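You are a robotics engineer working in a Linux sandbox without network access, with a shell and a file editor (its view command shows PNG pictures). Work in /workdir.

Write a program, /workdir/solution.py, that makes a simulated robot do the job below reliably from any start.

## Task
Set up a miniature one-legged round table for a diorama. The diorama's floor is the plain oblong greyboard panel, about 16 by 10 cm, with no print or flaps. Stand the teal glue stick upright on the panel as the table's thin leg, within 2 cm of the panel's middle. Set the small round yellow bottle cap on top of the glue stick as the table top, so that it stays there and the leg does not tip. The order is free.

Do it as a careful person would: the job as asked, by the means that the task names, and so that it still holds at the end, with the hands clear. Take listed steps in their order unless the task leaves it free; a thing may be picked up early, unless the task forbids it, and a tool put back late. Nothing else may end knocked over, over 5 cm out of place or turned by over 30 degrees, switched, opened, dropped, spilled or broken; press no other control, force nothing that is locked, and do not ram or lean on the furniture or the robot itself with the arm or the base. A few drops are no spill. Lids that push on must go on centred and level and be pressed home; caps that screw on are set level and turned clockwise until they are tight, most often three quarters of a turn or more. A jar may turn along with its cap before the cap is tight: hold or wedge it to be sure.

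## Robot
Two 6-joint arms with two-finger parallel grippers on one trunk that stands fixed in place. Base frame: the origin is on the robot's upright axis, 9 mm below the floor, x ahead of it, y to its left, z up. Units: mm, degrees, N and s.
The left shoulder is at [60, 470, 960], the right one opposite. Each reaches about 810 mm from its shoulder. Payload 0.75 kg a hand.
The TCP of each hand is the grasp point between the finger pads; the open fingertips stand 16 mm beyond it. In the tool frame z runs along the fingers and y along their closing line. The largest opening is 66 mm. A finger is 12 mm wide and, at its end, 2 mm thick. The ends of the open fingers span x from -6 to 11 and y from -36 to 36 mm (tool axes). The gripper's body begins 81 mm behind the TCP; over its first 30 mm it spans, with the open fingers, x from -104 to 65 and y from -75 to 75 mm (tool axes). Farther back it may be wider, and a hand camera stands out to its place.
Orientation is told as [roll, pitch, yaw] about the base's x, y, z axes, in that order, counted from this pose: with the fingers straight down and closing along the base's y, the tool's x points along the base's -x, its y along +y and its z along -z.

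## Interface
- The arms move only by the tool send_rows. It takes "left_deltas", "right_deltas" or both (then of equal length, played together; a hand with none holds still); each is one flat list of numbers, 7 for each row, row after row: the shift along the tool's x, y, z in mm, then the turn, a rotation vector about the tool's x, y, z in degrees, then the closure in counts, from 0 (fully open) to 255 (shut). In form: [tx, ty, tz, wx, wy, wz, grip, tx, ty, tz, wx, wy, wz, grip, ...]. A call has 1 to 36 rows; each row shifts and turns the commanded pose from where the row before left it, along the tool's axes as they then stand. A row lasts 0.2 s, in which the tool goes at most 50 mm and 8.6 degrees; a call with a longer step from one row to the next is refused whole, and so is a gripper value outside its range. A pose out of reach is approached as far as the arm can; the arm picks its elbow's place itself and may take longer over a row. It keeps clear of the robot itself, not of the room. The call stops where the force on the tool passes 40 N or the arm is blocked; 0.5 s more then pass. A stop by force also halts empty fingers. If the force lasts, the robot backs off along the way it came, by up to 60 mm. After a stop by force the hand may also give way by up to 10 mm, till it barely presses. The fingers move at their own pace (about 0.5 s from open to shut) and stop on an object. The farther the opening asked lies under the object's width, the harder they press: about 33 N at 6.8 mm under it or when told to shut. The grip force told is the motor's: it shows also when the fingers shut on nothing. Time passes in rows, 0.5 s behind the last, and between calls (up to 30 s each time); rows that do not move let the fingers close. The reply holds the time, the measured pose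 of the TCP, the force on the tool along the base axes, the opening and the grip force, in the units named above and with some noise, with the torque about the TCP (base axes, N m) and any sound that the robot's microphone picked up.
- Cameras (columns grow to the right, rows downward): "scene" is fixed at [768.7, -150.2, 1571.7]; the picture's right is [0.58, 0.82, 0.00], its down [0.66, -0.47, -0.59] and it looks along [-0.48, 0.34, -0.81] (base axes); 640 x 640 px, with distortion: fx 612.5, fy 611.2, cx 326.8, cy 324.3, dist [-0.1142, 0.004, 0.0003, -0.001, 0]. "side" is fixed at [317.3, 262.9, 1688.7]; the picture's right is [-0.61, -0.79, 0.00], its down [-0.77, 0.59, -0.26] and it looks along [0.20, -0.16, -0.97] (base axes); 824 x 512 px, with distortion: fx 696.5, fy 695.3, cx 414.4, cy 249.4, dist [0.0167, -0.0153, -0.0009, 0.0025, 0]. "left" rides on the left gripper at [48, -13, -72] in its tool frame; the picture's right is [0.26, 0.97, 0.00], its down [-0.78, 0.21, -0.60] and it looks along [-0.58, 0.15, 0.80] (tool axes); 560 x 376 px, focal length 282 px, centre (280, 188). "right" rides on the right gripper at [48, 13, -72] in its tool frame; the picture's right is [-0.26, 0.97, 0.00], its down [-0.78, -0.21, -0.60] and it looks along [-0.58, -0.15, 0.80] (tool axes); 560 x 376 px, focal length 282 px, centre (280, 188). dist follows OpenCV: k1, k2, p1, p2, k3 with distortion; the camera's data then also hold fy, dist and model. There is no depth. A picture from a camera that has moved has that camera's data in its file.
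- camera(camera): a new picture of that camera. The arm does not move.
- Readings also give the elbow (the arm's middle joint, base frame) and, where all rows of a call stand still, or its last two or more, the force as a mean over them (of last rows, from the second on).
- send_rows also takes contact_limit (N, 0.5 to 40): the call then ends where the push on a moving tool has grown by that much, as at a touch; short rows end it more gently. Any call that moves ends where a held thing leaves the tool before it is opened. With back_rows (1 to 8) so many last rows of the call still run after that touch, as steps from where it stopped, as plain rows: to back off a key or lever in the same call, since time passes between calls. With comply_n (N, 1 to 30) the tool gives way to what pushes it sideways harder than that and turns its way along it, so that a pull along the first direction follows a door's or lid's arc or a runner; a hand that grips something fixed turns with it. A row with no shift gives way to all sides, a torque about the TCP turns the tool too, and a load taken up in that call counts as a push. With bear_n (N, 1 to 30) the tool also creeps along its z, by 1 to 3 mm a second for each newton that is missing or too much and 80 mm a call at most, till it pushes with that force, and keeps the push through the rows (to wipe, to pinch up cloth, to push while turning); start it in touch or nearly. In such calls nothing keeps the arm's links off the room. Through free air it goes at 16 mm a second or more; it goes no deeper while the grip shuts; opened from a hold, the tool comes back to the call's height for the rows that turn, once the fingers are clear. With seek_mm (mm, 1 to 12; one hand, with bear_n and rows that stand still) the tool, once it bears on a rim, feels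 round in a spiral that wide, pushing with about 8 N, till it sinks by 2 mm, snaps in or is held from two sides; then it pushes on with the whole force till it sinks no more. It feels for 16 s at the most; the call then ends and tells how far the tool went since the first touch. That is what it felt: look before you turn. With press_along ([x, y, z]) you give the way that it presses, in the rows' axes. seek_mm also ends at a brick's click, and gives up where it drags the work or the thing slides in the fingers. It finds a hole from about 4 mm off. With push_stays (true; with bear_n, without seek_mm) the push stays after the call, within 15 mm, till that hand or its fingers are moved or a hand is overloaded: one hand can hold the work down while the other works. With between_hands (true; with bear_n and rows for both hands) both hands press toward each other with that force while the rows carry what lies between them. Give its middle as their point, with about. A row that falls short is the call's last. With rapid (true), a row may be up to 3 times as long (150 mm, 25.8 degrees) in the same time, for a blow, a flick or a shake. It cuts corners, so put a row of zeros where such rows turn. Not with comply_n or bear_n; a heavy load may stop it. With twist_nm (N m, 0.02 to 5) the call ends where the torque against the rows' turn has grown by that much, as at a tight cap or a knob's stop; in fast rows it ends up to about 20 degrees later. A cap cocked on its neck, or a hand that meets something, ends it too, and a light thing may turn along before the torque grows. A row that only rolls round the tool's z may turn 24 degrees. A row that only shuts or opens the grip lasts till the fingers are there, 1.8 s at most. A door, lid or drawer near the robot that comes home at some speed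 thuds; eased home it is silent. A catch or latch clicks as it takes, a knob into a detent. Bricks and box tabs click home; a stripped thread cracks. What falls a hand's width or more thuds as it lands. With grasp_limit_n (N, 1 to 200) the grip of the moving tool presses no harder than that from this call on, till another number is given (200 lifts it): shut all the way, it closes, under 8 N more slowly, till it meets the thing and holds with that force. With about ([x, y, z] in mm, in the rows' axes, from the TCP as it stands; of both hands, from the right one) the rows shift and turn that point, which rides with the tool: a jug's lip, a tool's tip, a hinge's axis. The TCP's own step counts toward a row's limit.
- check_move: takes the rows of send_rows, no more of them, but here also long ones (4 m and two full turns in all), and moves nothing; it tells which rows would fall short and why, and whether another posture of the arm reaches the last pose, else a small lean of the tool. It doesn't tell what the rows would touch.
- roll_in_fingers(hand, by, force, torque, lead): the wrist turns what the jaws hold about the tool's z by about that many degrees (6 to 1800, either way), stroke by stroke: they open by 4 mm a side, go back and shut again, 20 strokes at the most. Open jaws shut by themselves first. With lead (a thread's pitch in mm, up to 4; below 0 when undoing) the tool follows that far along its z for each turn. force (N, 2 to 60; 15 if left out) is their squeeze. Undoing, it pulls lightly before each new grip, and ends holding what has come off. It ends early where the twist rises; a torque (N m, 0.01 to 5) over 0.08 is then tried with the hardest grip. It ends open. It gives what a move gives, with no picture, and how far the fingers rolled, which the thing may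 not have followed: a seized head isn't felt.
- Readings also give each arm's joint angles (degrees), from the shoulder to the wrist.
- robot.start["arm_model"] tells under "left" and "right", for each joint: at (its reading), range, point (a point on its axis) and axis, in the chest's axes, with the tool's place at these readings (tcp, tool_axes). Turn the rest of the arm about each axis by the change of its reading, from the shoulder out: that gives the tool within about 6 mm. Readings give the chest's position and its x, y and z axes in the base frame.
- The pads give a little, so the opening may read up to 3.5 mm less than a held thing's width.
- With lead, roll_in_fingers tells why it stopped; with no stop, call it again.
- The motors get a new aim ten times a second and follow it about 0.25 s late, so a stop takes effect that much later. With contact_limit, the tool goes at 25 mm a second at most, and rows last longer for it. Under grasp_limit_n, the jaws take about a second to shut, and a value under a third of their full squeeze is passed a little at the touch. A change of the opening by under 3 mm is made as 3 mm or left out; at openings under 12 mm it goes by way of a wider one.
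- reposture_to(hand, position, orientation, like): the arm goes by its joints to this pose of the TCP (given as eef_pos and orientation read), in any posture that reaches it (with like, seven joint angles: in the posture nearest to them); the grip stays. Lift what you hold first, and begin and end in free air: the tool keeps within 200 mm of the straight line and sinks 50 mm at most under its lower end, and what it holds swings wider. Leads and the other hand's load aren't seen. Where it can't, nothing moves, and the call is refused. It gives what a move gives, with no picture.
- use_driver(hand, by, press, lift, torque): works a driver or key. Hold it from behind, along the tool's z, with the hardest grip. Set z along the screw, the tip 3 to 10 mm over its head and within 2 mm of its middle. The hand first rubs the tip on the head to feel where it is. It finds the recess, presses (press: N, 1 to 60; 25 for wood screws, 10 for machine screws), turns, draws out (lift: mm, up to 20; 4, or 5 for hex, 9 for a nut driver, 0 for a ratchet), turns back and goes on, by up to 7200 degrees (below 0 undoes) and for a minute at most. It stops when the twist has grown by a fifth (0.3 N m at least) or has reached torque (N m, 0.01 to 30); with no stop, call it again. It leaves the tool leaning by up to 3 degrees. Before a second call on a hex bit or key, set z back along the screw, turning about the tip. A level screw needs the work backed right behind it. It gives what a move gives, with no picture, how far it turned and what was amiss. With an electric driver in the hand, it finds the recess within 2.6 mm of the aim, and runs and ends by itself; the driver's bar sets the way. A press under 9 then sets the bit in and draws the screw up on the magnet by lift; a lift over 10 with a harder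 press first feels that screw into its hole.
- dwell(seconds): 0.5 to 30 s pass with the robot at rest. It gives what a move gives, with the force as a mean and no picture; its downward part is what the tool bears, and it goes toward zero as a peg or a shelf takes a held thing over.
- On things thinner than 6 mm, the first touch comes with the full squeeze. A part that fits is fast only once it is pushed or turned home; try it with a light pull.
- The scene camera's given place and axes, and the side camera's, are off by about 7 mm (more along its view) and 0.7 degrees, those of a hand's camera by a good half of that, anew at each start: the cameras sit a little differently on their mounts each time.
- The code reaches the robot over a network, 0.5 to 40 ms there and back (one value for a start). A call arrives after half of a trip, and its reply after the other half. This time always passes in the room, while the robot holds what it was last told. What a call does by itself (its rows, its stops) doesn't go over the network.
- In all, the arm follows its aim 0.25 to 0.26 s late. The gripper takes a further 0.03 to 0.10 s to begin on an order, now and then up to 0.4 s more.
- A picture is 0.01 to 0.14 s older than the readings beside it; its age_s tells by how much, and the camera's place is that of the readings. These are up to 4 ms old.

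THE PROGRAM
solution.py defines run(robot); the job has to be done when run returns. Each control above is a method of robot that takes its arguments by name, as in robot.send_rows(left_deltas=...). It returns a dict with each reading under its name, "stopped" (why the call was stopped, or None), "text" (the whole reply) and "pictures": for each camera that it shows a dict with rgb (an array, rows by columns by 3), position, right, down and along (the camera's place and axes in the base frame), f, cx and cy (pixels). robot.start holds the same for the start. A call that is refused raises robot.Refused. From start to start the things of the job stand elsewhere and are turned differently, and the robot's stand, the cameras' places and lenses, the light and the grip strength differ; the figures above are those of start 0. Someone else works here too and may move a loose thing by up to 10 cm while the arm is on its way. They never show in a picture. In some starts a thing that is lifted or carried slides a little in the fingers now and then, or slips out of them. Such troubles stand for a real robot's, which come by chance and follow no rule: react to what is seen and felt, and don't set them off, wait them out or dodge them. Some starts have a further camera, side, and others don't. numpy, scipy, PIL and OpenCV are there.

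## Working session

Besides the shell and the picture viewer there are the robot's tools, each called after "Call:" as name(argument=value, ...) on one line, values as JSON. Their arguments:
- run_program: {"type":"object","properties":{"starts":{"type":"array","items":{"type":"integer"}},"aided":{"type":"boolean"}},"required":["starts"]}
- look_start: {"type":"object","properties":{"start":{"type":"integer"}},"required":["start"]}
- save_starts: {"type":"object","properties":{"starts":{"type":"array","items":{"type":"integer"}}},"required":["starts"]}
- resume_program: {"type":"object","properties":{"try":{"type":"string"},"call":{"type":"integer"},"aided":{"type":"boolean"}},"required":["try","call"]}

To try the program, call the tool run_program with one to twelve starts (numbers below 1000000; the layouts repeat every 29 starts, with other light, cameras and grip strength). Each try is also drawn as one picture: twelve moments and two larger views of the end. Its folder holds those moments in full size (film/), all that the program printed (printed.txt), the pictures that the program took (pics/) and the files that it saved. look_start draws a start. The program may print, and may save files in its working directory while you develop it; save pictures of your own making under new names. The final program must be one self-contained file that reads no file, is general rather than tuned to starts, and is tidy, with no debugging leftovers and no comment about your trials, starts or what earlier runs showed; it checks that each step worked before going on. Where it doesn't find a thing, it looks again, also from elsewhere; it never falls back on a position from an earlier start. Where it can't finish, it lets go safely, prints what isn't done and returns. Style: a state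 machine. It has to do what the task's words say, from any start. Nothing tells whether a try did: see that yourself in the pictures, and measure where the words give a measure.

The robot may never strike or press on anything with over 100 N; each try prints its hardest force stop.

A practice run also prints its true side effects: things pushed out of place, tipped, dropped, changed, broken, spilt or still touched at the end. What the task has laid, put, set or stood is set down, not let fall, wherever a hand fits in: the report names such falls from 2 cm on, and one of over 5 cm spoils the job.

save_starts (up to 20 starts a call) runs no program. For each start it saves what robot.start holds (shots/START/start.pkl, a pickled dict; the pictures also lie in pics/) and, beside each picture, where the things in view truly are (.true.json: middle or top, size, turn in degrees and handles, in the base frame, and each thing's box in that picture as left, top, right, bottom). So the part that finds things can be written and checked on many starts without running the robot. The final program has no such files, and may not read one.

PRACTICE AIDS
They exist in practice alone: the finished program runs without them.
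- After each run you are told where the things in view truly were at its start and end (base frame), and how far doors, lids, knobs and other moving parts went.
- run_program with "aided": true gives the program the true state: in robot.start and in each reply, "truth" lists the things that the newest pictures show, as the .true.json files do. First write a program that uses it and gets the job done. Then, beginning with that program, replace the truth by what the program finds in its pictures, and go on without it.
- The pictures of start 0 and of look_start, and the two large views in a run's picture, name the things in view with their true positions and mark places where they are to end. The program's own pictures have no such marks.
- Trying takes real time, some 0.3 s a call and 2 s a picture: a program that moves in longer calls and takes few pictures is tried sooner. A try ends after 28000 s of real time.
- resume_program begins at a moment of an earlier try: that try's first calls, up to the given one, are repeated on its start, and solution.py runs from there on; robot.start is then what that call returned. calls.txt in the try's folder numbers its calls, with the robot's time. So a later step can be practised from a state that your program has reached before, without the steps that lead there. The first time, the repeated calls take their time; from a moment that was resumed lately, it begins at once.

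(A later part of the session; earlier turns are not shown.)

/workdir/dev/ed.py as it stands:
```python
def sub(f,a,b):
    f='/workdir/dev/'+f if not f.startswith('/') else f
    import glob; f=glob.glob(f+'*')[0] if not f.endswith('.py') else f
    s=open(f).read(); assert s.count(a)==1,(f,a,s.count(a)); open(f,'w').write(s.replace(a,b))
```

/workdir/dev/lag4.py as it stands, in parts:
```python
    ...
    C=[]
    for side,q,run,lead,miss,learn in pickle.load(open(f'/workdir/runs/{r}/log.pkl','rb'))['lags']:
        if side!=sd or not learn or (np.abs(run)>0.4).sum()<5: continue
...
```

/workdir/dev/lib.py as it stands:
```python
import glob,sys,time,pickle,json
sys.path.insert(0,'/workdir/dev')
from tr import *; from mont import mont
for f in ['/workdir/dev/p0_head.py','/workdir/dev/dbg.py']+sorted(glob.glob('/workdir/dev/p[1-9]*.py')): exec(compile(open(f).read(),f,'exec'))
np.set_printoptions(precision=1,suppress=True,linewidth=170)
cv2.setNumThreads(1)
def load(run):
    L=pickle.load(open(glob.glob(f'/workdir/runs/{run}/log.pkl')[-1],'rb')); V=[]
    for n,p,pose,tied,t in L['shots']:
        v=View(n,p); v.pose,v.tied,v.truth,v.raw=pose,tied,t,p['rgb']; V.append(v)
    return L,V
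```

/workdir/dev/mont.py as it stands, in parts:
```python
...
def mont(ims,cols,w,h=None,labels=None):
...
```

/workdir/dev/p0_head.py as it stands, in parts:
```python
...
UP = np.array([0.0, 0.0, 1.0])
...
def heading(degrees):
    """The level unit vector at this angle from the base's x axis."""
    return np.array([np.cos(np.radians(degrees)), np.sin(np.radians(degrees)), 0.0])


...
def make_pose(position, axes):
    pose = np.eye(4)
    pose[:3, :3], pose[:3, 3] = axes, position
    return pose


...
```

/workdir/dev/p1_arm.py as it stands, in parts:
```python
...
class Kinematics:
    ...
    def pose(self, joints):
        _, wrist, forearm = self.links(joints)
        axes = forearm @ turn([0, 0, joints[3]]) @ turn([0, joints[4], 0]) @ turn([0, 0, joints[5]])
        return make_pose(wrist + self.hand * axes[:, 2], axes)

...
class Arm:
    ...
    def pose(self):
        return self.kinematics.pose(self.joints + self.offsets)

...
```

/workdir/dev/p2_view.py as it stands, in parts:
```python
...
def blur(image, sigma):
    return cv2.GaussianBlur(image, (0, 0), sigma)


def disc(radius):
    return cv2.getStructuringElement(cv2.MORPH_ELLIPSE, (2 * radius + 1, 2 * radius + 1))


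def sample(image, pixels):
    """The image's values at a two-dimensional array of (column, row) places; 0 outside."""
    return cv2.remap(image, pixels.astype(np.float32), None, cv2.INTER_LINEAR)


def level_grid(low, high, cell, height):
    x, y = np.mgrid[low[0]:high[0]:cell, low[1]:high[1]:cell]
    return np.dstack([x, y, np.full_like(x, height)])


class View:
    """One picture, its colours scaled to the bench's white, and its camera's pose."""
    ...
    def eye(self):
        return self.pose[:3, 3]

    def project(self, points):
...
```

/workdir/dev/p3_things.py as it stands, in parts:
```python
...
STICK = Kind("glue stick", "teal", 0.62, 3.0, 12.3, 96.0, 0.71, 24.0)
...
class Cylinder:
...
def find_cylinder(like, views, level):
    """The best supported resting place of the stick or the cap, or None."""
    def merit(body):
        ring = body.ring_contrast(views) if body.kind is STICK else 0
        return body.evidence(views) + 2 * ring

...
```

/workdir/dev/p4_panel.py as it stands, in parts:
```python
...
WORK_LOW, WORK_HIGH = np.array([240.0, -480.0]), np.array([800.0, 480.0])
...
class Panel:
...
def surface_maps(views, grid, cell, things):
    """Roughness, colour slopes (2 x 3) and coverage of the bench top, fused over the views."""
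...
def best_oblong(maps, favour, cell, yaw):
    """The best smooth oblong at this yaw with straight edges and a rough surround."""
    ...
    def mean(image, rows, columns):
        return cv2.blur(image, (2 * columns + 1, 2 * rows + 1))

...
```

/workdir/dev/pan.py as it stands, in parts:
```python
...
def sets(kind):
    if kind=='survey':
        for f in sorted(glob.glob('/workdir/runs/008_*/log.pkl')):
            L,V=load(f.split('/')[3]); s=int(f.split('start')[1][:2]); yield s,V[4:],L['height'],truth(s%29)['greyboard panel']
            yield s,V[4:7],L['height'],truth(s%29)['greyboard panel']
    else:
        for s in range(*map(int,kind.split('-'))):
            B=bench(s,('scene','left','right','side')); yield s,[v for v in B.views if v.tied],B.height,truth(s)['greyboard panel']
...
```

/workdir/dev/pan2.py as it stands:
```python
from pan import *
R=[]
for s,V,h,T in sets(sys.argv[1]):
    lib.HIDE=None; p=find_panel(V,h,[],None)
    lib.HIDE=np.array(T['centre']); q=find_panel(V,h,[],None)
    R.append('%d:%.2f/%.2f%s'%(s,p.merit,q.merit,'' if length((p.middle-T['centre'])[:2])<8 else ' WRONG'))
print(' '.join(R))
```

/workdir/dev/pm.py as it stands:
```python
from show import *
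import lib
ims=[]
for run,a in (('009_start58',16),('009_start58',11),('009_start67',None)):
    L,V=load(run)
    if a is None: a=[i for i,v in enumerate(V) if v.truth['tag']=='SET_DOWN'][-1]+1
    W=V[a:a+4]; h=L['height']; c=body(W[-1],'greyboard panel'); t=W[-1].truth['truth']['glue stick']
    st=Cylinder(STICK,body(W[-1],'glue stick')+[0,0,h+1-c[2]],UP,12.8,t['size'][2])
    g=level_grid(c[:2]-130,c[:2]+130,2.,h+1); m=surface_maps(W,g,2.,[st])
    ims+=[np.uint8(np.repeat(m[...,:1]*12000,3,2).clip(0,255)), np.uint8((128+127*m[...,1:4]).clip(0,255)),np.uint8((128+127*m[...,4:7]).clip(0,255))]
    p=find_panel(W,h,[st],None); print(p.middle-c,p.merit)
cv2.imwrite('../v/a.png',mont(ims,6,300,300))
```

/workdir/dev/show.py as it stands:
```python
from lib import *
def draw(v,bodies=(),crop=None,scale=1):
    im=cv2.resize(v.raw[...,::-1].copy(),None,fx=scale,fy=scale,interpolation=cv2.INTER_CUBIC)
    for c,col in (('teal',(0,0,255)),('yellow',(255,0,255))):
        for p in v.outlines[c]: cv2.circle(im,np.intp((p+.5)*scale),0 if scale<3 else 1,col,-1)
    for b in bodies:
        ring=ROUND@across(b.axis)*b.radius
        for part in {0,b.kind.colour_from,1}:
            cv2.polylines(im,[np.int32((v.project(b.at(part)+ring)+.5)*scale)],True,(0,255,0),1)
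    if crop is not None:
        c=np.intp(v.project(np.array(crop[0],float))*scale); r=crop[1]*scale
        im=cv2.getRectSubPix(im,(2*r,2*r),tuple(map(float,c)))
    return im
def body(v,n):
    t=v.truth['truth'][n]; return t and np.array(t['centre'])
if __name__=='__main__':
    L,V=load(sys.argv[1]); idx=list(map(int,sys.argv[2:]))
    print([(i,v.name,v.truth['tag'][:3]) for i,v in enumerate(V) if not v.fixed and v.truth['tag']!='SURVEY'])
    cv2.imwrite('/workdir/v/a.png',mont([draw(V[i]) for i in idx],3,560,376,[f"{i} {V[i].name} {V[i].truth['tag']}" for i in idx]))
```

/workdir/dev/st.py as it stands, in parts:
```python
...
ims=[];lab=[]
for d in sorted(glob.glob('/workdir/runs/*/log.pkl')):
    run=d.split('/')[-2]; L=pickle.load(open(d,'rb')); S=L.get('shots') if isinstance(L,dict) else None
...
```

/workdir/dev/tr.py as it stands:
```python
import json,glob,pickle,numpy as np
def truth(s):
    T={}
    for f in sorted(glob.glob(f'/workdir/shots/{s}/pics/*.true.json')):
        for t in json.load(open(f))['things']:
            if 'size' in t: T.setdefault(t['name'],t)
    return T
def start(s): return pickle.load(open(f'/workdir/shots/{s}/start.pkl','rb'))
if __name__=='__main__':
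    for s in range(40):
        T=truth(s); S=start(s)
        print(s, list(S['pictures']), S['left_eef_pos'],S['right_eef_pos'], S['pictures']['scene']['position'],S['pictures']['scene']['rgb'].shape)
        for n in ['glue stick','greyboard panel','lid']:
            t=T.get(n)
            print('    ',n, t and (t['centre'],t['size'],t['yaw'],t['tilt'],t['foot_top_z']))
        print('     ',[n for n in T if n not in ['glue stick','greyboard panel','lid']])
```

```bash
cd /workdir && grep -v "creep\|lower\|mount" runs/021_start95/debug.txt | cut -c1-200 | awk '/False \[/ && NR>10 && !f {f=NR} {a[NR]=$0} END {for(i=f-22;i<f+32;i++) print a[i]}'; cat runs/021_start95/printed.txt | head -30
```

```text
   route lift 0 0 0
   move right [379.8, -119.6, 911.9] miss [-2.0, -0.3, 0.9] [0.3, 0.0, 0.3] F 5.8 q [49.0, 26.0, 92.0, -6.0, 40.0, 12.0]
ALIGN 119 s
   view 107 right True [(7, 54, 66), (36, 49, 59), (4, 41, 46)] 809.5 [0.8, -0.5, 0.1, -0.1, -0.5, 0.5]
   view 109 left True [(105, 560, 566), (97, 221, 233), (108, 279, 290), (83, 218, 243)] 809.5 [-0.6, -0.8, 0.7, -1.2, -1.1, -1.7]
   refit [6.2, 5.4]
   held [12.1, -0.2, 25.8] [-22.0, -0.1, -52.9] tilt 0.3 [0.7, 0.1, 0.4, -1.0] gap 21.6 [377.9, -119.4, 884.7] tilt 0.3 d 22.0 h 91.2 sup [] ERR [-3.1, 1.6, 2.7] true tilt 1 [23.0, 23.0, 92.0]
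SET_DOWN 121 s
   move right [380.7, -119.0, 892.6] miss [-0.5, 0.0, -0.2] [0.3, -0.0, -0.2] F 6.3 q [48.0, 28.0, 93.0, -6.0, 37.0, 13.0]
   view 111 right True [(107, 30, 45), (7, 17, 19), (36, 21, 28), (4, 16, 16)] 809.5 [0.8, -0.6, 0.1, -0.2, -0.5, 0.5]
   refit [7.2, 6.4]
   held [12.2, -0.2, 25.3] [-22.0, -0.1, -52.9] tilt 0.2 [0.7] gap 21.6 [379.7, -120.5, 864.6] tilt 0.2 d 22.0 h 91.2 sup [] ERR [-3.3, 0.5, 3.6] true tilt 1 [23.0, 23.0, 92.0]
   move right [381.0, -118.8, 885.7] miss [0.9, 0.1, 1.2] [0.2, -0.1, -0.1] F 6.5 q [48.0, 29.0, 93.0, -6.0, 36.0, 13.0]
   set [0.3, 0.7, 0.3]
RELEASE 122 s
   move right [358.9, -137.2, 953.2] miss [-0.3, 0.6, -1.4] [-0.3, 0.4, 0.1] F 9.3 q [49.0, 19.0, 94.0, -4.0, 47.0, 11.0]
SURVEY 122 s
   route lift 0 0 0
   move left [290.0, 320.0, 1119.5] miss [-0.0, -0.4, 0.4] [-0.0, -0.0, -0.2] F 12.9 q [-40.0, -12.0, 92.0, 11.0, 87.0, -33.0]
   route lift 0 0 0
   move right [290.0, -320.0, 1119.5] miss [-0.8, -0.7, -2.7] [0.1, 0.3, -0.1] F 8.3 q [28.0, -14.0, 94.0, 7.0, 85.0, -22.0]
   view 113 left True [(97, 629, 677), (88, 185, 189), (77, 228, 232), (51, 124, 128)] 809.5 [-0.6, -0.7, 0.5, -1.0, -0.9, -1.8]
   view 114 right False [] 809.5 [0.4, -0.5, 0.9, -0.0, -1.3, 0.1]
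  panel [444.0, -175.2] 26 [154.0, 84.0] merit 1.29
  stick [380.4, -117.1, 855.1] tilt 0.0 d 22.0 h 91.1 sup [0.6, 0.0, 0.8] ERR [-2.6, 1.9, 3.1] true tilt 0 [23.0, 23.0, 92.0] 
  cap [469.8, -321.7, 815.6] tilt 0.0 d 30.0 h 12.1 sup [0.9, 0.0, 0.9] ERR [-3.2, 4.3, 3.6] true tilt 0 [32.0, 32.0, 13.0]
DECIDE 128 s
  verdict 86.2 [89.4, -204.7, -85.1] 0.0
   route lift 0 0 0
   move left [290.0, 320.0, 1119.5] miss [-0.1, 0.9, -1.2] [0.4, 0.4, 0.0] F 9.5 q [-23.0, -11.0, 91.0, -11.0, 90.0, 50.0]
  direct 0.0 ('right', np.float64(0.0))
  plan glue stick 0.0 right 0.0 0.0 to [444.0, -175.2, 857.1] [0.0, 0.0, 1.0] True
APPROACH 129 s
   route lift 0 0 0
   move right [382.0, -115.2, 953.2] miss [-0.7, 0.3, 0.1] [0.3, -0.2, 0.0] F 19.2 q [47.0, 37.0, 63.0, 0.0, 81.0, -2.0]
   view 116 right False [(36, 2, 10), (37, 2, 9)] 809.5 [0.6, -0.7, 0.9, -0.1, -1.1, 0.3]
  close [380.4, -117.1, 855.1] tilt 0.0 d 22.0 h 91.1 sup [0.6, 0.0, 0.8] ERR [-2.6, 1.9, 3.1] true tilt 0 [23.0, 23.0, 92.0]
RECOVER 131 s
SURVEY 131 s
   route lift 0 0 0
   move right [290.0, -320.0, 1119.5] miss [1.1, -0.0, -3.0] [-0.4, 0.2, 0.1] F 13.2 q [30.0, -14.0, 93.0, 4.0, 85.0, -13.0]
   view 118 left True [(17, 402, 505), (97, 231, 237), (108, 283, 289), (99, 212, 240)] 809.5 [-0.6, -0.8, 0.6, -1.2, -1.0, -1.6]
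   view 119 right False [] 809.5 [-1.8, 1.2, 1.1, 0.6, -2.9, -2.3]
  panel [444.0, -175.2] 26 [154.0, 84.0] merit 1.63
  stick [380.3, -117.1, 855.0] tilt 0.0 d 22.0 h 91.0 sup [0.6, 1.0, 0.8] ERR [-2.7, 1.9, 3.0] true tilt 0 [23.0, 23.0, 92.0] 
  cap [469.8, -321.8, 815.5] tilt 0.0 d 30.0 h 12.0 sup [0.9, 0.7, 0.9] ERR [-3.2, 4.2, 3.5] true tilt 0 [32.0, 32.0, 13.0]
DECIDE 138 s
  verdict 86.2 [89.5, -204.7, -85.0] 0.0
  direct 0.0 ('right', np.float64(0.0))
  plan glue stick 0.0 right 0.0 0.0 to [444.0, -175.2, 857.0] [0.0, 0.0, 1.0] True
APPROACH 138 s
   route lift 0 0 0
   move right [381.2, -114.7, 953.2] miss [0.9, 0.3, 0.3] [-0.0, 0.1, -0.1] F 19.7 q [50.0, 36.0, 61.0, -0.0, 83.0, -20.0]
   view 121 right False [] 809.5 [-0.7, -0.2, 2.4, 0.5, -2.9, -1.0]
Setback in APPROACH: the glue stick is not seen where it was
Setback in APPROACH: the glue stick is not seen where it was
Setback in APPROACH: the glue stick is not seen where it was
Setback in DECIDE: the way is out of the right arm's reach
Setback in SURVEY: the way is out of the right arm's reach
Setback in SURVEY: the way is out of the right arm's reach
Setback in SURVEY: the way is out of the right arm's reach
Setback in SURVEY: the way is out of the right arm's reach
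Setback in SURVEY: the way is out of the right arm's reach
Setback in SURVEY: the way is out of the right arm's reach
Setback in SURVEY: the way is out of the right arm's reach
Setback in SURVEY: the way is out of the right arm's reach
Setback in SURVEY: the way is out of the right arm's reach
Not done: the stick does not stand at the panel's middle with the cap on it.
```

```bash
cd /workdir && grep "panel" runs/021_start107/debug.txt runs/021_start84/debug.txt; grep -v "creep\|lower\|mount" runs/021_start83/debug.txt | cut -c1-200 | head -40
```

```text
runs/021_start107/debug.txt:  panel [494.7, 77.2] 112 [162.0, 92.0] merit 1.56
runs/021_start107/debug.txt:  panel [494.8, 78.1] 113 [162.0, 92.0] merit 1.92
runs/021_start107/debug.txt:  panel [804.4, 38.2] -1 [152.0, 104.0] merit 1.68
runs/021_start107/debug.txt:  panel [494.0, 78.0] 110 [162.0, 94.0] merit 1.43
runs/021_start107/debug.txt:  panel [493.7, 78.7] 114 [162.0, 94.0] merit 1.43
runs/021_start107/debug.txt:  panel [494.0, 78.0] 110 [162.0, 94.0] merit 1.46
runs/021_start107/debug.txt:  panel [493.6, 78.3] 111 [162.0, 92.0] merit 1.36
runs/021_start107/debug.txt:  panel [493.6, 78.3] 111 [162.0, 92.0] merit 1.39
runs/021_start107/debug.txt:  panel [493.6, 78.3] 111 [162.0, 92.0] merit 1.28
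runs/021_start84/debug.txt:  panel [446.1, 69.7] 82 [158.0, 86.0] merit 0.88
runs/021_start84/debug.txt:  panel [447.6, 69.4] 77 [156.0, 86.0] merit 0.52
runs/021_start84/debug.txt:  panel [447.6, 69.4] 77 [156.0, 86.0] merit 0.63
runs/021_start84/debug.txt:  panel [447.4, 68.9] 78 [156.0, 86.0] merit 0.77
BEGIN 1 s
   view 0 scene False [] 800.0 
   view 1 left True [(0, 81, 84)] 795.6 [0.4, -0.1, -0.1, -0.2, 0.5, -1.8]
   view 2 right True [(0, 180, 201)] 796.0 [-0.2, -0.9, 1.7, 0.9, -1.5, 3.7]
SURVEY 3 s
   move left [290.0, 320.0, 1105.9] miss [0.5, -0.4, 1.1] [-0.3, -0.2, 0.2] F 4.7 q [-30.0, -15.0, 96.0, -4.0, 81.0, 17.0]
   move right [290.0, -320.0, 1105.9] miss [0.5, 0.2, -1.0] [-0.0, -0.0, 0.1] F 14.1 q [30.0, -14.0, 96.0, 4.0, 83.0, -19.0]
   view 5 left True [(0, 401, 424), (3, 382, 406), (1, 24, 24)] 796.5 [-0.9, -0.6, 1.3, 0.4, -0.8, -3.5]
   view 6 right True [(4, 312, 365), (2, 298, 343), (3, 390, 481)] 796.9 [-0.6, -0.9, 1.3, 1.0, -1.0, 2.9]
  panel [498.0, -72.8] 178 [160.0, 94.0] merit 1.16
  stick [587.2, 18.7, 808.5] tilt 90.0 d 23.4 h 96.5 sup [1.0, 0.2, 0.7, 0.9] ERR [-1.8, -0.3, -4.5] true tilt 90 [24.0, 23.0, 97.0] 
  cap [566.4, -242.4, 802.9] tilt 0.0 d 30.8 h 12.1 sup [0.8, 0.0, 0.8, 0.8] ERR [0.4, -1.4, -4.1] true tilt 0 [32.0, 32.0, 13.0]
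DECIDE 9 s
  verdict 127.8 [-67.3, -247.9, -5.6] 0.0
   route lift 0 0 0
   move left [290.0, 320.0, 1106.9] miss [-0.5, 0.5, -1.1] [0.2, -0.1, 0.1] F 15.6 q [-25.0, -13.0, 95.0, -10.0, 85.0, 39.0]
  direct inf None
  plan glue stick 17.4 left 135.0 6.5 to [480.0, 60.0, 808.5] [-0.0, -1.0, 0.0] False
APPROACH 9 s
   route lift 0 0 0
   move left [542.3, 44.8, 890.4] miss [-1.2, 2.1, -2.2] [0.4, 0.3, -0.0] F 20.5 q [-45.0, 50.0, 64.0, 35.0, 26.0, -57.0]
   view 8 left True [(7, 164, 189), (0, 156, 178), (5, 91, 95)] 797.3 [-0.2, 0.3, 0.1, 1.3, 0.2, -3.9]
  close [587.2, 18.7, 808.6] tilt 90.0 d 23.6 h 97.1 sup [1.0, 0.2, 0.7, 0.9, 0.1] ERR [-1.8, -0.3, -4.4] true tilt 90 [24.0, 23.0, 97.0]
RECOVER 10 s
SURVEY 10 s
   route lift 0 0 0
   move left [290.0, 320.0, 1107.3] miss [-1.1, 0.5, -0.1] [0.1, -0.2, 0.1] F 13.8 q [-26.0, -14.0, 96.0, -11.0, 84.0, 40.0]
   view 10 left True [(3, 377, 419), (0, 351, 377), (5, 316, 331)] 797.2 [-0.7, -0.5, 1.2, 0.2, -0.8, -3.2]
   view 11 right True [(7, 419, 502), (6, 540, 562), (9, 313, 362)] 797.2 [-0.7, -0.9, 1.2, 1.0, -0.9, 2.9]
  panel [498.0, -72.8] 178 [160.0, 94.0] merit 1.69
  stick [587.3, 18.8, 808.8] tilt 90.0 d 23.3 h 96.4 sup [1.0, 0.2, 0.7, 0.9] ERR [-1.7, -0.2, -4.2] true tilt 90 [24.0, 23.0, 97.0] 
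  cap [566.4, -242.4, 803.1] tilt 0.0 d 30.8 h 11.7 sup [0.8, 0.7, 0.8, 0.8] ERR [0.4, -1.4, -3.9] true tilt 0 [32.0, 32.0, 13.0]
DECIDE 16 s
  verdict 127.9 [-67.2, -247.8, -5.8] 0.0
  direct inf None
  plan glue stick 18.0 left 135.0 7.1 to [480.0, 60.0, 808.8] [-0.0, -1.0, 0.0] False
APPROACH 17 s
   route lift 0 0 0
   move left [542.4, 45.0, 890.7] miss [-1.8, 1.2, -3.2] [-0.1, 0.4, 0.5] F 20.1 q [-45.0, 51.0, 64.0, 35.0, 26.0, -59.0]
   view 13 left True [(8, 408, 460), (7, 155, 180), (0, 153, 169)] 797.5 [-0.2, 0.3, 0.0, 1.2, 0.3, -3.9]
```

```bash
cd /workdir && grep "mount right\|view.*right" runs/021_start95/debug.txt | cut -c1-150 | tail -32; cd dev; export OMP_NUM_THREADS=1; python show.py 021_start95 98 114 116 119 121 107 >/dev/null
```

```text
   mount right [-3.8, 0.2, 1.8] 0.1
   view 84 right True [(52, 391, 468), (58, 139, 158), (53, 289, 342), (32, 176, 199)] 809.5 [0.5, -0.7, 0.4, 0.6, -0.6, -0.1]
   mount right [-4.0, -0.1, 1.7] 0.1
   view 85 right True [(53, 368, 487), (84, 286, 340), (58, 102, 114), (32, 154, 167)] 809.5 [0.6, -0.7, 0.4, 0.5, -0.5, 0.0]
   view 86 right True [(43, 104, 118), (54, 132, 175), (52, 92, 117), (58, 37, 44)] 809.5 [0.6, -0.8, 0.6, 0.4, -0.6, 0.1]
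   view 87 right True [(55, 226, 262), (36, 135, 149), (35, 80, 87), (32, 85, 95)] 809.5 [0.7, -0.7, 0.4, 0.4, -0.5, 0.1]
   view 91 right True [(59, 208, 245), (75, 131, 160), (51, 58, 72), (4, 58, 67)] 809.5 [0.5, -0.9, 0.9, 0.6, -0.7, -0.2]
   view 95 right True [(63, 175, 208), (75, 115, 141), (52, 75, 84), (51, 42, 49)] 809.5 [0.6, -0.9, 0.9, 0.5, -0.7, -0.1]
   mount right [-4.0, -0.1, 2.1] 0.1
   view 98 right True [(7, 329, 404), (66, 507, 543), (28, 346, 402)] 809.5 [1.3, -0.4, 0.2, 0.1, -0.8, 0.6]
   mount right [-3.9, -0.2, 2.0] 0.0
   view 100 right True [(68, 412, 461), (51, 146, 171), (24, 153, 175)] 809.5 [0.5, -0.8, 0.6, 0.6, -0.6, -0.2]
   mount right [-3.9, -0.1, 1.9] 0.1
   view 101 right True [(69, 339, 446), (100, 260, 302), (78, 98, 104), (40, 111, 124)] 809.5 [0.5, -0.9, 0.7, 0.5, -0.5, -0.1]
   view 102 right True [(70, 181, 253), (68, 118, 131), (75, 114, 135), (51, 52, 60)] 809.5 [0.6, -0.9, 0.7, 0.4, -0.6, -0.0]
   view 103 right True [(71, 291, 326), (36, 163, 169), (35, 90, 98), (24, 90, 102)] 809.5 [0.7, -0.7, 0.4, 0.3, -0.5, 0.1]
   view 107 right True [(7, 54, 66), (36, 49, 59), (4, 41, 46)] 809.5 [0.8, -0.5, 0.1, -0.1, -0.5, 0.5]
   view 111 right True [(107, 30, 45), (7, 17, 19), (36, 21, 28), (4, 16, 16)] 809.5 [0.8, -0.6, 0.1, -0.2, -0.5, 0.5]
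   mount right [-3.9, -0.0, 2.0] 0.1
   view 114 right False [] 809.5 [0.4, -0.5, 0.9, -0.0, -1.3, 0.1]
   mount right [-3.8, -0.1, 2.1] 0.1
   view 116 right False [(36, 2, 10), (37, 2, 9)] 809.5 [0.6, -0.7, 0.9, -0.1, -1.1, 0.3]
   mount right [-3.9, -0.2, 1.8] 0.1
   view 119 right False [] 809.5 [-1.8, 1.2, 1.1, 0.6, -2.9, -2.3]
   mount right [-3.9, -0.2, 2.0] 0.1
   view 121 right False [] 809.5 [-0.7, -0.2, 2.4, 0.5, -2.9, -1.0]
   mount right [-3.9, 0.0, 2.1] 0.0
   view 124 right False [] 809.5 [-9.1, 8.3, 2.5, 2.8, -10.8, -10.4]
   mount right [-4.0, -0.1, 1.6] 0.1
   view 126 right False [] 809.5 [-14.4, 14.7, -9.7, 2.8, -5.1, -15.5]
   mount right [-4.2, -0.1, 1.9] 0.1
   view 129 right False [] 809.5 [-39.0, 87.3, -89.0, 9.4, 4.6, -38.1]
```

View /workdir/v/a.png

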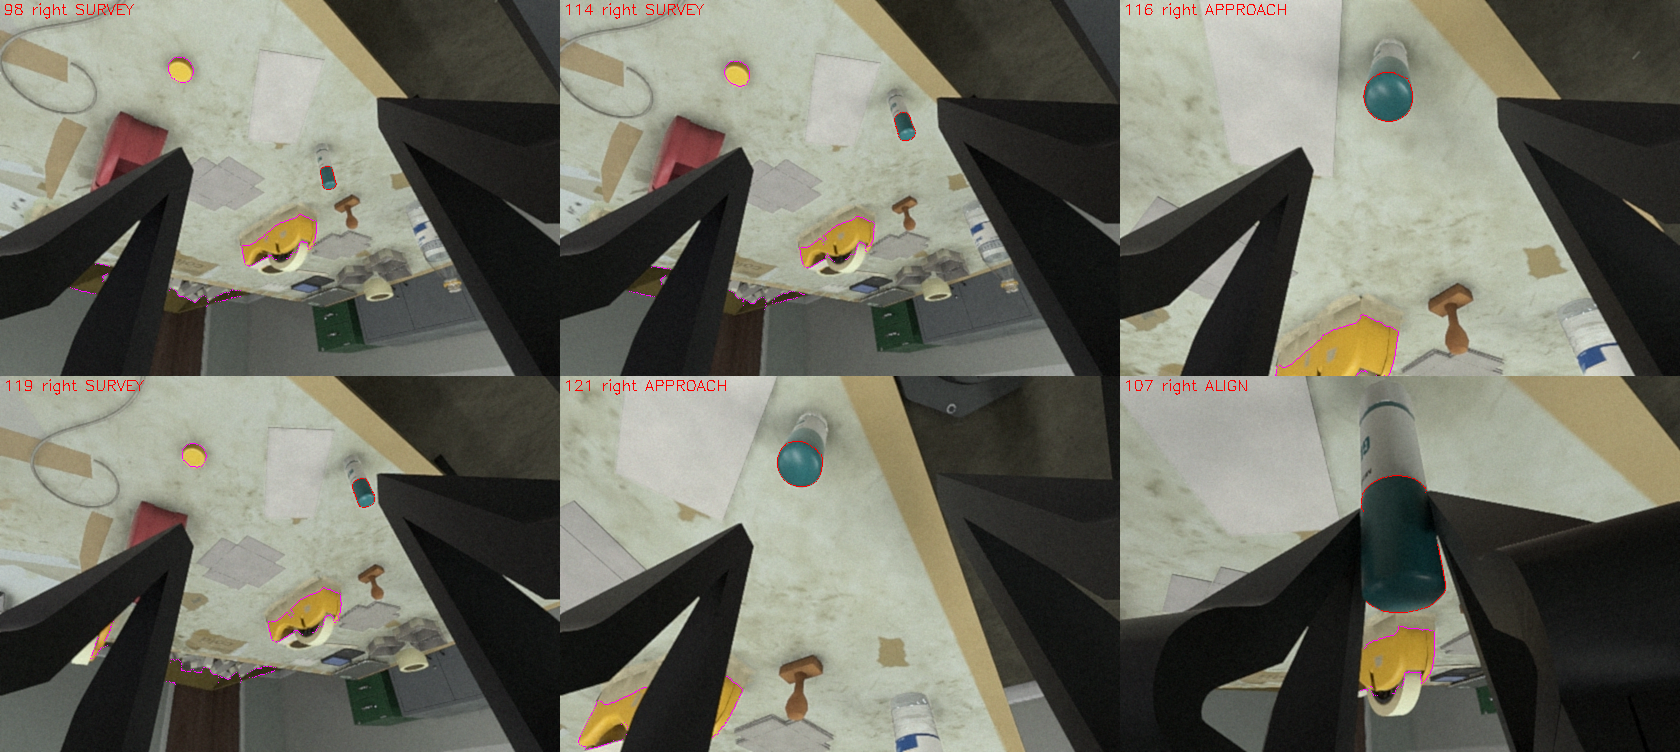

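```bash
cd /workdir/dev && export OMP_NUM_THREADS=1 && python - <<'E'
import pickle,numpy as np
L=pickle.load(open('../runs/021_start95/log.pkl','rb'))
print(['%d:%.0e'%(i,np.abs(p[:3,:3]@p[:3,:3].T-np.eye(3)).max()) for i,(n,_,p,_,_) in enumerate(L['shots']) if n=='right'])
E
cat mk.py
```

```text
['2:4e-16', '6:5e-15', '13:8e-15', '18:2e-14', '20:3e-14', '21:6e-14', '22:1e-13', '23:3e-13', '27:5e-13', '31:1e-12', '34:2e-12', '36:4e-12', '37:8e-12', '38:2e-11', '39:3e-11', '43:7e-11', '47:1e-10', '50:3e-10', '52:5e-10', '53:1e-09', '54:2e-09', '55:4e-09', '59:8e-09', '63:2e-08', '66:3e-08', '68:7e-08', '69:1e-07', '70:3e-07', '71:5e-07', '75:1e-06', '79:2e-06', '82:4e-06', '84:9e-06', '85:2e-05', '86:3e-05', '87:7e-05', '91:1e-04', '95:3e-04', '98:5e-04', '100:1e-03', '101:2e-03', '102:4e-03', '103:9e-03', '107:2e-02', '111:3e-02', '114:7e-02', '116:1e-01', '119:2e-01', '121:4e-01', '124:7e-01', '126:9e-01', '129:1e+00']
from lib import *
import os
def bench(s,names=('scene','side','left','right')):
    S=start(s); B=Bench(800.)
    f=f'/tmp/b_{s}_{len(names)}.pkl'
    if os.path.exists(f):
        B.height,P=pickle.load(open(f,'rb'))
        for n,p in zip(names,P):
            v=View(n,S['pictures'][n]); v.pose,v.tied=p; B.views.append(v)
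        return B
    for n in names: B.add(View(n,S['pictures'][n]))
    pickle.dump((B.height,[(v.pose,v.tied) for v in B.views]),open(f,'wb'))
    return B
```

```bash
cd /workdir/dev && export OMP_NUM_THREADS=1 && python - <<'E'
from ed import sub
sub('p0',"    return make_pose(-pose[:3, :3].T @ pose[:3, 3], pose[:3, :3].T)\n","    return np.linalg.inv(pose)\n")
E
python - <<'E'
from show import *
L,V=load('021_start84'); h=L['height']; print(V[7].truth['truth'])
c=body(V[7],'greyboard panel'); ims=[draw(V[i]) for i in (4,5,6,7)]
for W in (V[4:8],V[4:]):
    g=level_grid(c[:2]-130,c[:2]+130,2.,h+1); m=surface_maps(W,g,2.,[])
    ims+=[np.uint8(np.repeat(m[...,:1]*12000,3,2).clip(0,255)), np.uint8((128+127*m[...,1:4]).clip(0,255)),np.uint8((128+127*m[...,4:7]).clip(0,255))]
    g=level_grid(c[:2]-130,c[:2]+130,.7,h+1); ims.append(sample(W[-3].raw[...,::-1].copy(),W[-3].project(g)))
cv2.imwrite('../v/a.png',mont(ims,4,420,380))
for s in range(29):
    t=truth(s); print(s,t['greyboard panel']['centre'][:2],t['greyboard panel']['size'][:2],t['glue stick']['centre'][:2],t['glue stick']['tilt'],t['lid']['centre'][:2],end=' | ')
E
```

```text
{'lid': {'name': 'lid', 'centre': [490.0, -199.0, 801.0], 'size': [32.0, 32.0, 13.0], 'yaw': 89.0, 'tilt': 0, 'foot_top_z': [795.0, 808.0]}, 'glue stick': {'name': 'glue stick', 'centre': [470.0, 190.0, 807.0], 'size': [24.0, 23.0, 105.0], 'yaw': -100.0, 'tilt': 90, 'foot_top_z': [795.0, 818.0]}, 'greyboard panel': {'name': 'greyboard panel', 'centre': [450.0, 68.0, 796.0], 'size': [160.0, 90.0, 2.0], 'yaw': 80.0, 'tilt': 0, 'foot_top_z': [795.0, 797.0]}}
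0 [508.0, 151.0] [160.0, 90.0] [519.0, 312.0] 0 [516.0, -33.0] | 1 [482.0, 45.0] [160.0, 90.0] [433.0, 195.0] 0 [367.0, -168.0] | 2 [485.0, -80.0] [160.0, 90.0] [473.0, 64.0] 0 [554.0, -273.0] | 3 [429.0, -76.0] [160.0, 90.0] [610.0, 80.0] 0 [535.0, -267.0] | 4 [551.0, 79.0] [160.0, 90.0] [426.0, 151.0] 90 [502.0, -196.0] | 5 [569.0, 17.0] [160.0, 90.0] [436.0, 98.0] 90 [402.0, -197.0] | 6 [504.0, 157.0] [160.0, 90.0] [389.0, 298.0] 0 [504.0, -56.0] | 7 [462.0, 70.0] [160.0, 90.0] [546.0, 243.0] 90 [569.0, -48.0] | 8 [447.0, -178.0] [160.0, 90.0] [503.0, 80.0] 90 [473.0, -326.0] | 9 [437.0, 56.0] [160.0, 90.0] [483.0, 226.0] 90 [518.0, -107.0] | 10 [428.0, 183.0] [160.0, 90.0] [522.0, 229.0] 90 [495.0, 0.0] | 11 [523.0, 22.0] [160.0, 90.0] [459.0, 221.0] 0 [566.0, -95.0] | 12 [452.0, 168.0] [160.0, 90.0] [537.0, 331.0] 0 [514.0, -48.0] | 13 [513.0, 116.0] [160.0, 90.0] [614.0, 320.0] 0 [569.0, -19.0] | 14 [452.0, 167.0] [160.0, 90.0] [445.0, 305.0] 0 [543.0, -21.0] | 15 [480.0, 197.0] [160.0, 90.0] [416.0, 327.0] 0 [518.0, -1.0] | 16 [569.0, 1.0] [160.0, 90.0] [512.0, 201.0] 0 [569.0, -177.0] | 17 [544.0, 79.0] [160.0, 90.0] [580.0, 198.0] 0 [576.0, -54.0] | 18 [567.0, -76.0] [160.0, 90.0] [526.0, 61.0] 0 [554.0, -175.0] | 19 [494.0, 44.0] [160.0, 90.0] [446.0, 154.0] 0 [369.0, -190.0] | 20 [495.0, 76.0] [160.0, 90.0] [467.0, 250.0] 90 [449.0, -144.0] | 21 [522.0, -172.0] [160.0, 90.0] [525.0, -64.0] 0 [454.0, -336.0] | 22 [487.0, 131.0] [160.0, 90.0] [415.0, 234.0] 0 [393.0, -93.0] | 23 [442.0, 8.0] [160.0, 90.0] [353.0, 88.0] 90 [366.0, -138.0] | 24 [509.0, -127.0] [160.0, 90.0] [460.0, 218.0] 0 [505.0, -216.0] | 25 [497.0, -71.0] [160.0, 90.0] [589.0, 19.0] 90 [566.0, -241.0] | 26 [450.0, 68.0] [160.0, 90.0] [470.0, 190.0] 90 [490.0, -199.0] | 27 [547.0, -16.0] [160.0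, 90.0] [462.0, 163.0] 0 [511.0, -157.0] | 28 [411.0, -26.0] [160.0, 90.0] [556.0, 43.0] 90 [510.0, -237.0] | 
```

View /workdir/v/a.png

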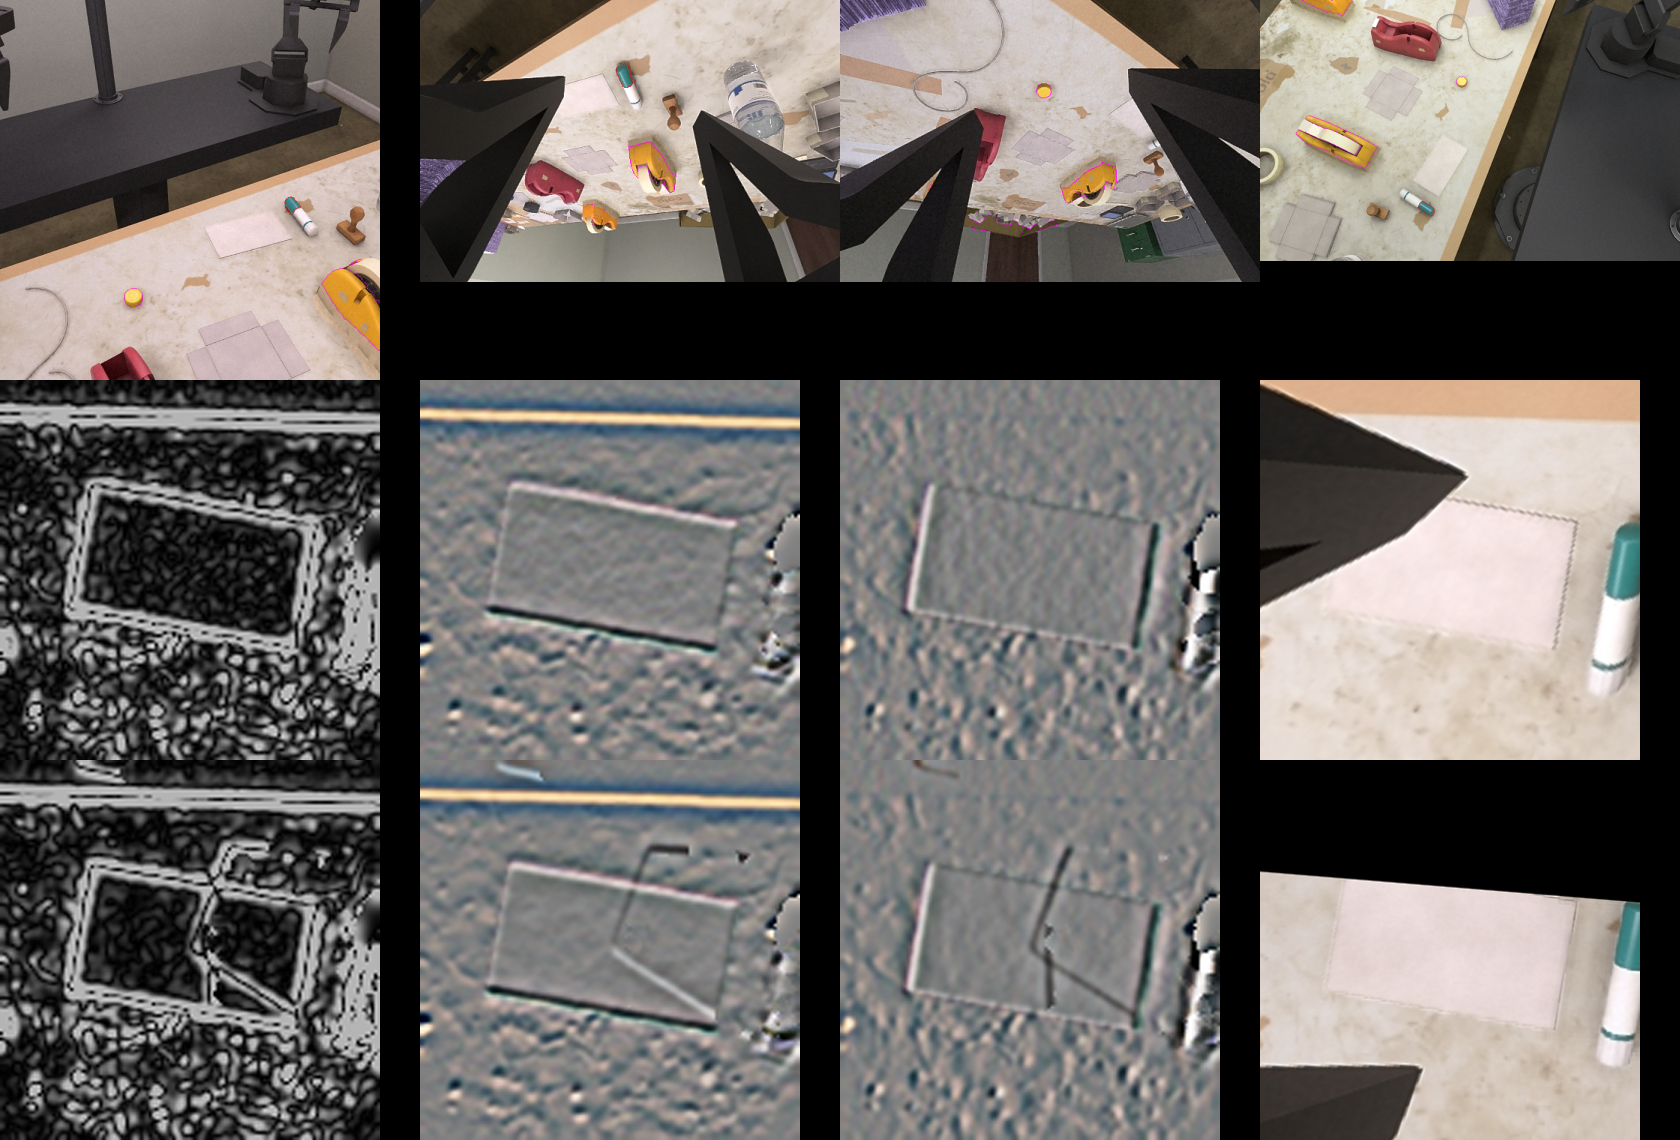

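```bash
cd /workdir/dev && export OMP_NUM_THREADS=1 && rm -f pan.py pan2.py pm.py && cat > pan.py <<'E'
# python pan.py PART(0/1) [noside] : true-place merit / best other merit for recorded view sets
from mk import *
import lib
def cyl(t,kind,dz):
    c=np.array(t['centre'])+dz; ax=UP if t['tilt']<45 else heading(t['yaw'])
    return Cylinder(kind,c,ax,t['size'][0]/2+3,t['size'][2]+4)
def sets(part):
    runs=[f.split('/')[3] for f in sorted(glob.glob('/workdir/runs/*/log.pkl')) if f.split('/')[3][:3] in ('008',) or f.split('/')[3][:3]>='019']
    for r in runs[part::2]:
        L=pickle.load(open(f'/workdir/runs/{r}/log.pkl','rb')); S=L['shots']; h=L['height']; seen={}
        for i,(n,p,pose,tied,t) in enumerate(S):
            if n!='side' or i<7: continue
            tag=t.get('tag','SURVEY') if isinstance(t,dict) else 'SURVEY'
            seen[tag]=seen.get(tag,0)+1
            if seen[tag]>{'SURVEY':2 if r[:3]!='008' else 1,'ALIGN':2 if r[:3]=='021' else 1}.get(tag,0): continue
            V=[]
            for n,p,pose,tied,_ in S[i-3:i+1]:
                v=View(n,p); v.pose=pose
                if tied and not(n=='side' and len(sys.argv)>2): V.append(v)
            T=t['truth'] if r[:3]!='008' else truth(int(r.split('start')[1])%29)
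            if not T.get('greyboard panel'): continue
            dz=UP*(h+1-T['greyboard panel']['centre'][2])
            st=cyl(T['glue stick'],STICK,dz)
            st=find_cylinder(replace(st,radius=12.3,height=96.),V,h) if tag=='SURVEY' else st
            yield r[9:]+tag[0],V,h,T['greyboard panel'],[st] if st else []
for name,V,h,T,things in sets(int(sys.argv[1])):
    grid=level_grid(WORK_LOW,WORK_HIGH,2.,h+1); maps=np.float32(surface_maps(V,grid,2.,things))
    d=np.linalg.norm((grid-T['centre'])[...,:2],axis=2)
    a=max((best_oblong(maps,np.float32(10*(d<12)),2.,T['yaw']+y) for y in (-1,0,1)),key=lambda r:r[0])
    b=max((best_oblong(maps,np.float32(10*(d>16)),2.,y) for y in range(0,180,3)),key=lambda r:r[0])
    print(f"{name} {a[0]-10:.2f}/{b[0]-10:.2f}@{(b[2]+WORK_LOW-T['centre'][:2]).round().astype(int).tolist()}".replace(', ',','),end=' | ',flush=True)
E
python - <<'E'
from ed import sub
sub('p4','''        hidden = (view.soft.max(axis=2) < 0.42) | view.masks["teal"] | view.masks["yellow"]
''','''        light = view.soft.max(axis=2)
        hidden = (light < 0.65 * cv2.dilate(light, disc(5)).clip(0.65)) | view.masks["teal"] | view.masks["yellow"]
''')
sub('p4',"round(80 / cell), round(47 / cell)","round(80 / cell), round(46 / cell)")
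sub('p4',"maximum_filter1d(lines[axis], 5, axis)","maximum_filter1d(lines[axis], 7, axis)")
sub('p4',"return cv2.blur(image, (2 * columns + 1, 2 * rows + 1))","return cv2.blur(image, (2 * columns + 1, 2 * rows + 1), borderType=cv2.BORDER_CONSTANT)")
sub('p4',"    merit[mean(seen, half_long, half_wide) < 0.6] = -9\n","    merit[mean(seen, half_long, half_wide) < 0.8] = -9\n")
E
(python pan.py 0 > /tmp/p0.txt 2>&1 & python pan.py 1 > /tmp/p1.txt 2>&1; wait); cat /tmp/p0.txt; echo; cat /tmp/p1.txt
```

```text
58S 1.83/0.41@[7,12] | 60S 1.71/0.90@[-3,9] | 62S 1.62/0.25@[-11,-1] | 64S 1.66/0.46@[-3,-10] | 67S 1.66/0.37@[4,14] | 69S 1.34/0.55@[-7,-10] | 71S 1.80/0.38@[-12,-5] | 71A 1.08/-0.05@[241,260] | 71S 1.39/0.13@[5,-12] | 73S 1.48/0.75@[0,-12] | 73A 0.84/0.37@[-7,-525] | 73S 0.61/0.44@[-8,-526] | 74S 1.27/0.30@[120,300] | 74S 1.26/0.29@[120,302] | 74A 0.71/0.42@[175,-1] | 77S 1.69/0.55@[-11,-5] | 77A 1.40/0.35@[-95,-440] | 77S 1.30/0.33@[-11,-5] | 79S 1.64/0.32@[-131,-172] | 79A 0.94/0.22@[167,315] | 79S 0.90/0.20@[220,459] | 107S 1.59/0.44@[-56,-433] | 107A 1.25/0.43@[-60,-434] | 107S 1.53/0.36@[190,320] | 107A 0.83/0.71@[223,-16] | 83S 1.33/0.43@[-15,-129] | 83S 1.40/0.49@[11,-96] | 86S 1.53/0.37@[6,-9] | 86S 1.58/0.44@[6,-9] | 
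59S 1.72/0.76@[-12,-2] | 61S 1.41/0.57@[-11,3] | 63S 1.35/0.14@[150,-177] | 65S 1.13/0.64@[-10,1] | 68S 1.58/0.33@[5,-7] | 68S 1.61/0.42@[5,-7] | 68A 0.36/0.35@[-33,-130] | 70S 1.34/0.70@[8,-6] | 70A 0.19/0.15@[-42,-526] | 70S 0.26/0.10@[-42,-526] | 72S 1.54/0.86@[290,-249] | 72A 0.92/0.73@[290,-249] | 72S 0.58/0.77@[287,-249] | 69S 1.34/0.59@[-7,-10] | 69S 1.32/0.56@[-7,-11] | 69A 0.74/0.10@[-7,-9] | 76S 1.51/0.31@[10,-2] | 76A 0.62/0.25@[-87,-106] | 76S 0.76/0.19@[184,-102] | 78S 1.29/0.26@[-68,-477] | 78S 1.34/0.17@[-64,-480] | 78A 1.04/0.30@[-60,-433] | 80S 1.42/0.47@[-3,11] | 80A 0.91/0.35@[-2,11] | 80S 0.68/0.11@[-21,-349] | 81S 1.12/0.53@[243,-64] | 81A 0.58/0.27@[-13,-122] | 81S 0.44/0.62@[242,-64] | 81A 0.36/0.25@[-12,-124] | 84S 1.02/0.24@[-62,-466] | 84S 1.21/0.45@[-54,-458] | 95S 1.30/0.69@[-7,6] | 95A 1.43/0.77@[-7,6] | 95S 1.39/0.66@[-7,6] | 95A 0.47/0.22@[-9,4] | 
```

```bash
cd /workdir/dev && export OMP_NUM_THREADS=1 && sed -i 's/^for name,V,h,T,things in sets(int(sys.argv\[1\])):/for name,V,h,T,things in (sets(int(sys.argv[1])) if __name__=="__main__" else []):/' pan.py && cat > pancache.py <<'E'
from pan import *
out=[]
for name,V,h,T,things in sets(int(sys.argv[1])):
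    grid=level_grid(WORK_LOW,WORK_HIGH,2.,h+1)
    out.append((name,np.float16(surface_maps(V,grid,2.,things)),np.float16(surface_maps([v for v in V if v.name!='side'],grid,2.,things)),T))
pickle.dump(out,open(f'/tmp/maps{sys.argv[1]}.pkl','wb'))
E
(python pancache.py 0 & python pancache.py 1; wait); cat > pm.py <<'E'
from lib import *
M=sum((pickle.load(open(f'/tmp/maps{i}.pkl','rb')) for i in (0,1)),[]); ims=[];lab=[]
for want in sys.argv[1:]:
    name,m,_,T=[x for x in M if x[0]==want][-1]; m=np.float32(m); c=np.intp((T['centre'][:2]-WORK_LOW)/2)
    m=m[c[0]-75:c[0]+75,c[1]-75:c[1]+75]
    ims+=[np.uint8(np.repeat(m[...,:1]*12000,3,2).clip(0,255)+(1-m[...,7:])*[0,0,70]), np.uint8((128+127*m[...,1:4]).clip(0,255)),np.uint8((128+127*m[...,4:7]).clip(0,255))]; lab+=[name,'','']
cv2.imwrite('../v/a.png',mont(ims,6,280,280,lab))
E
python pm.py 70A 70S 68A 81S 81A 95A 72S 73S
```

```text
(no output)
```

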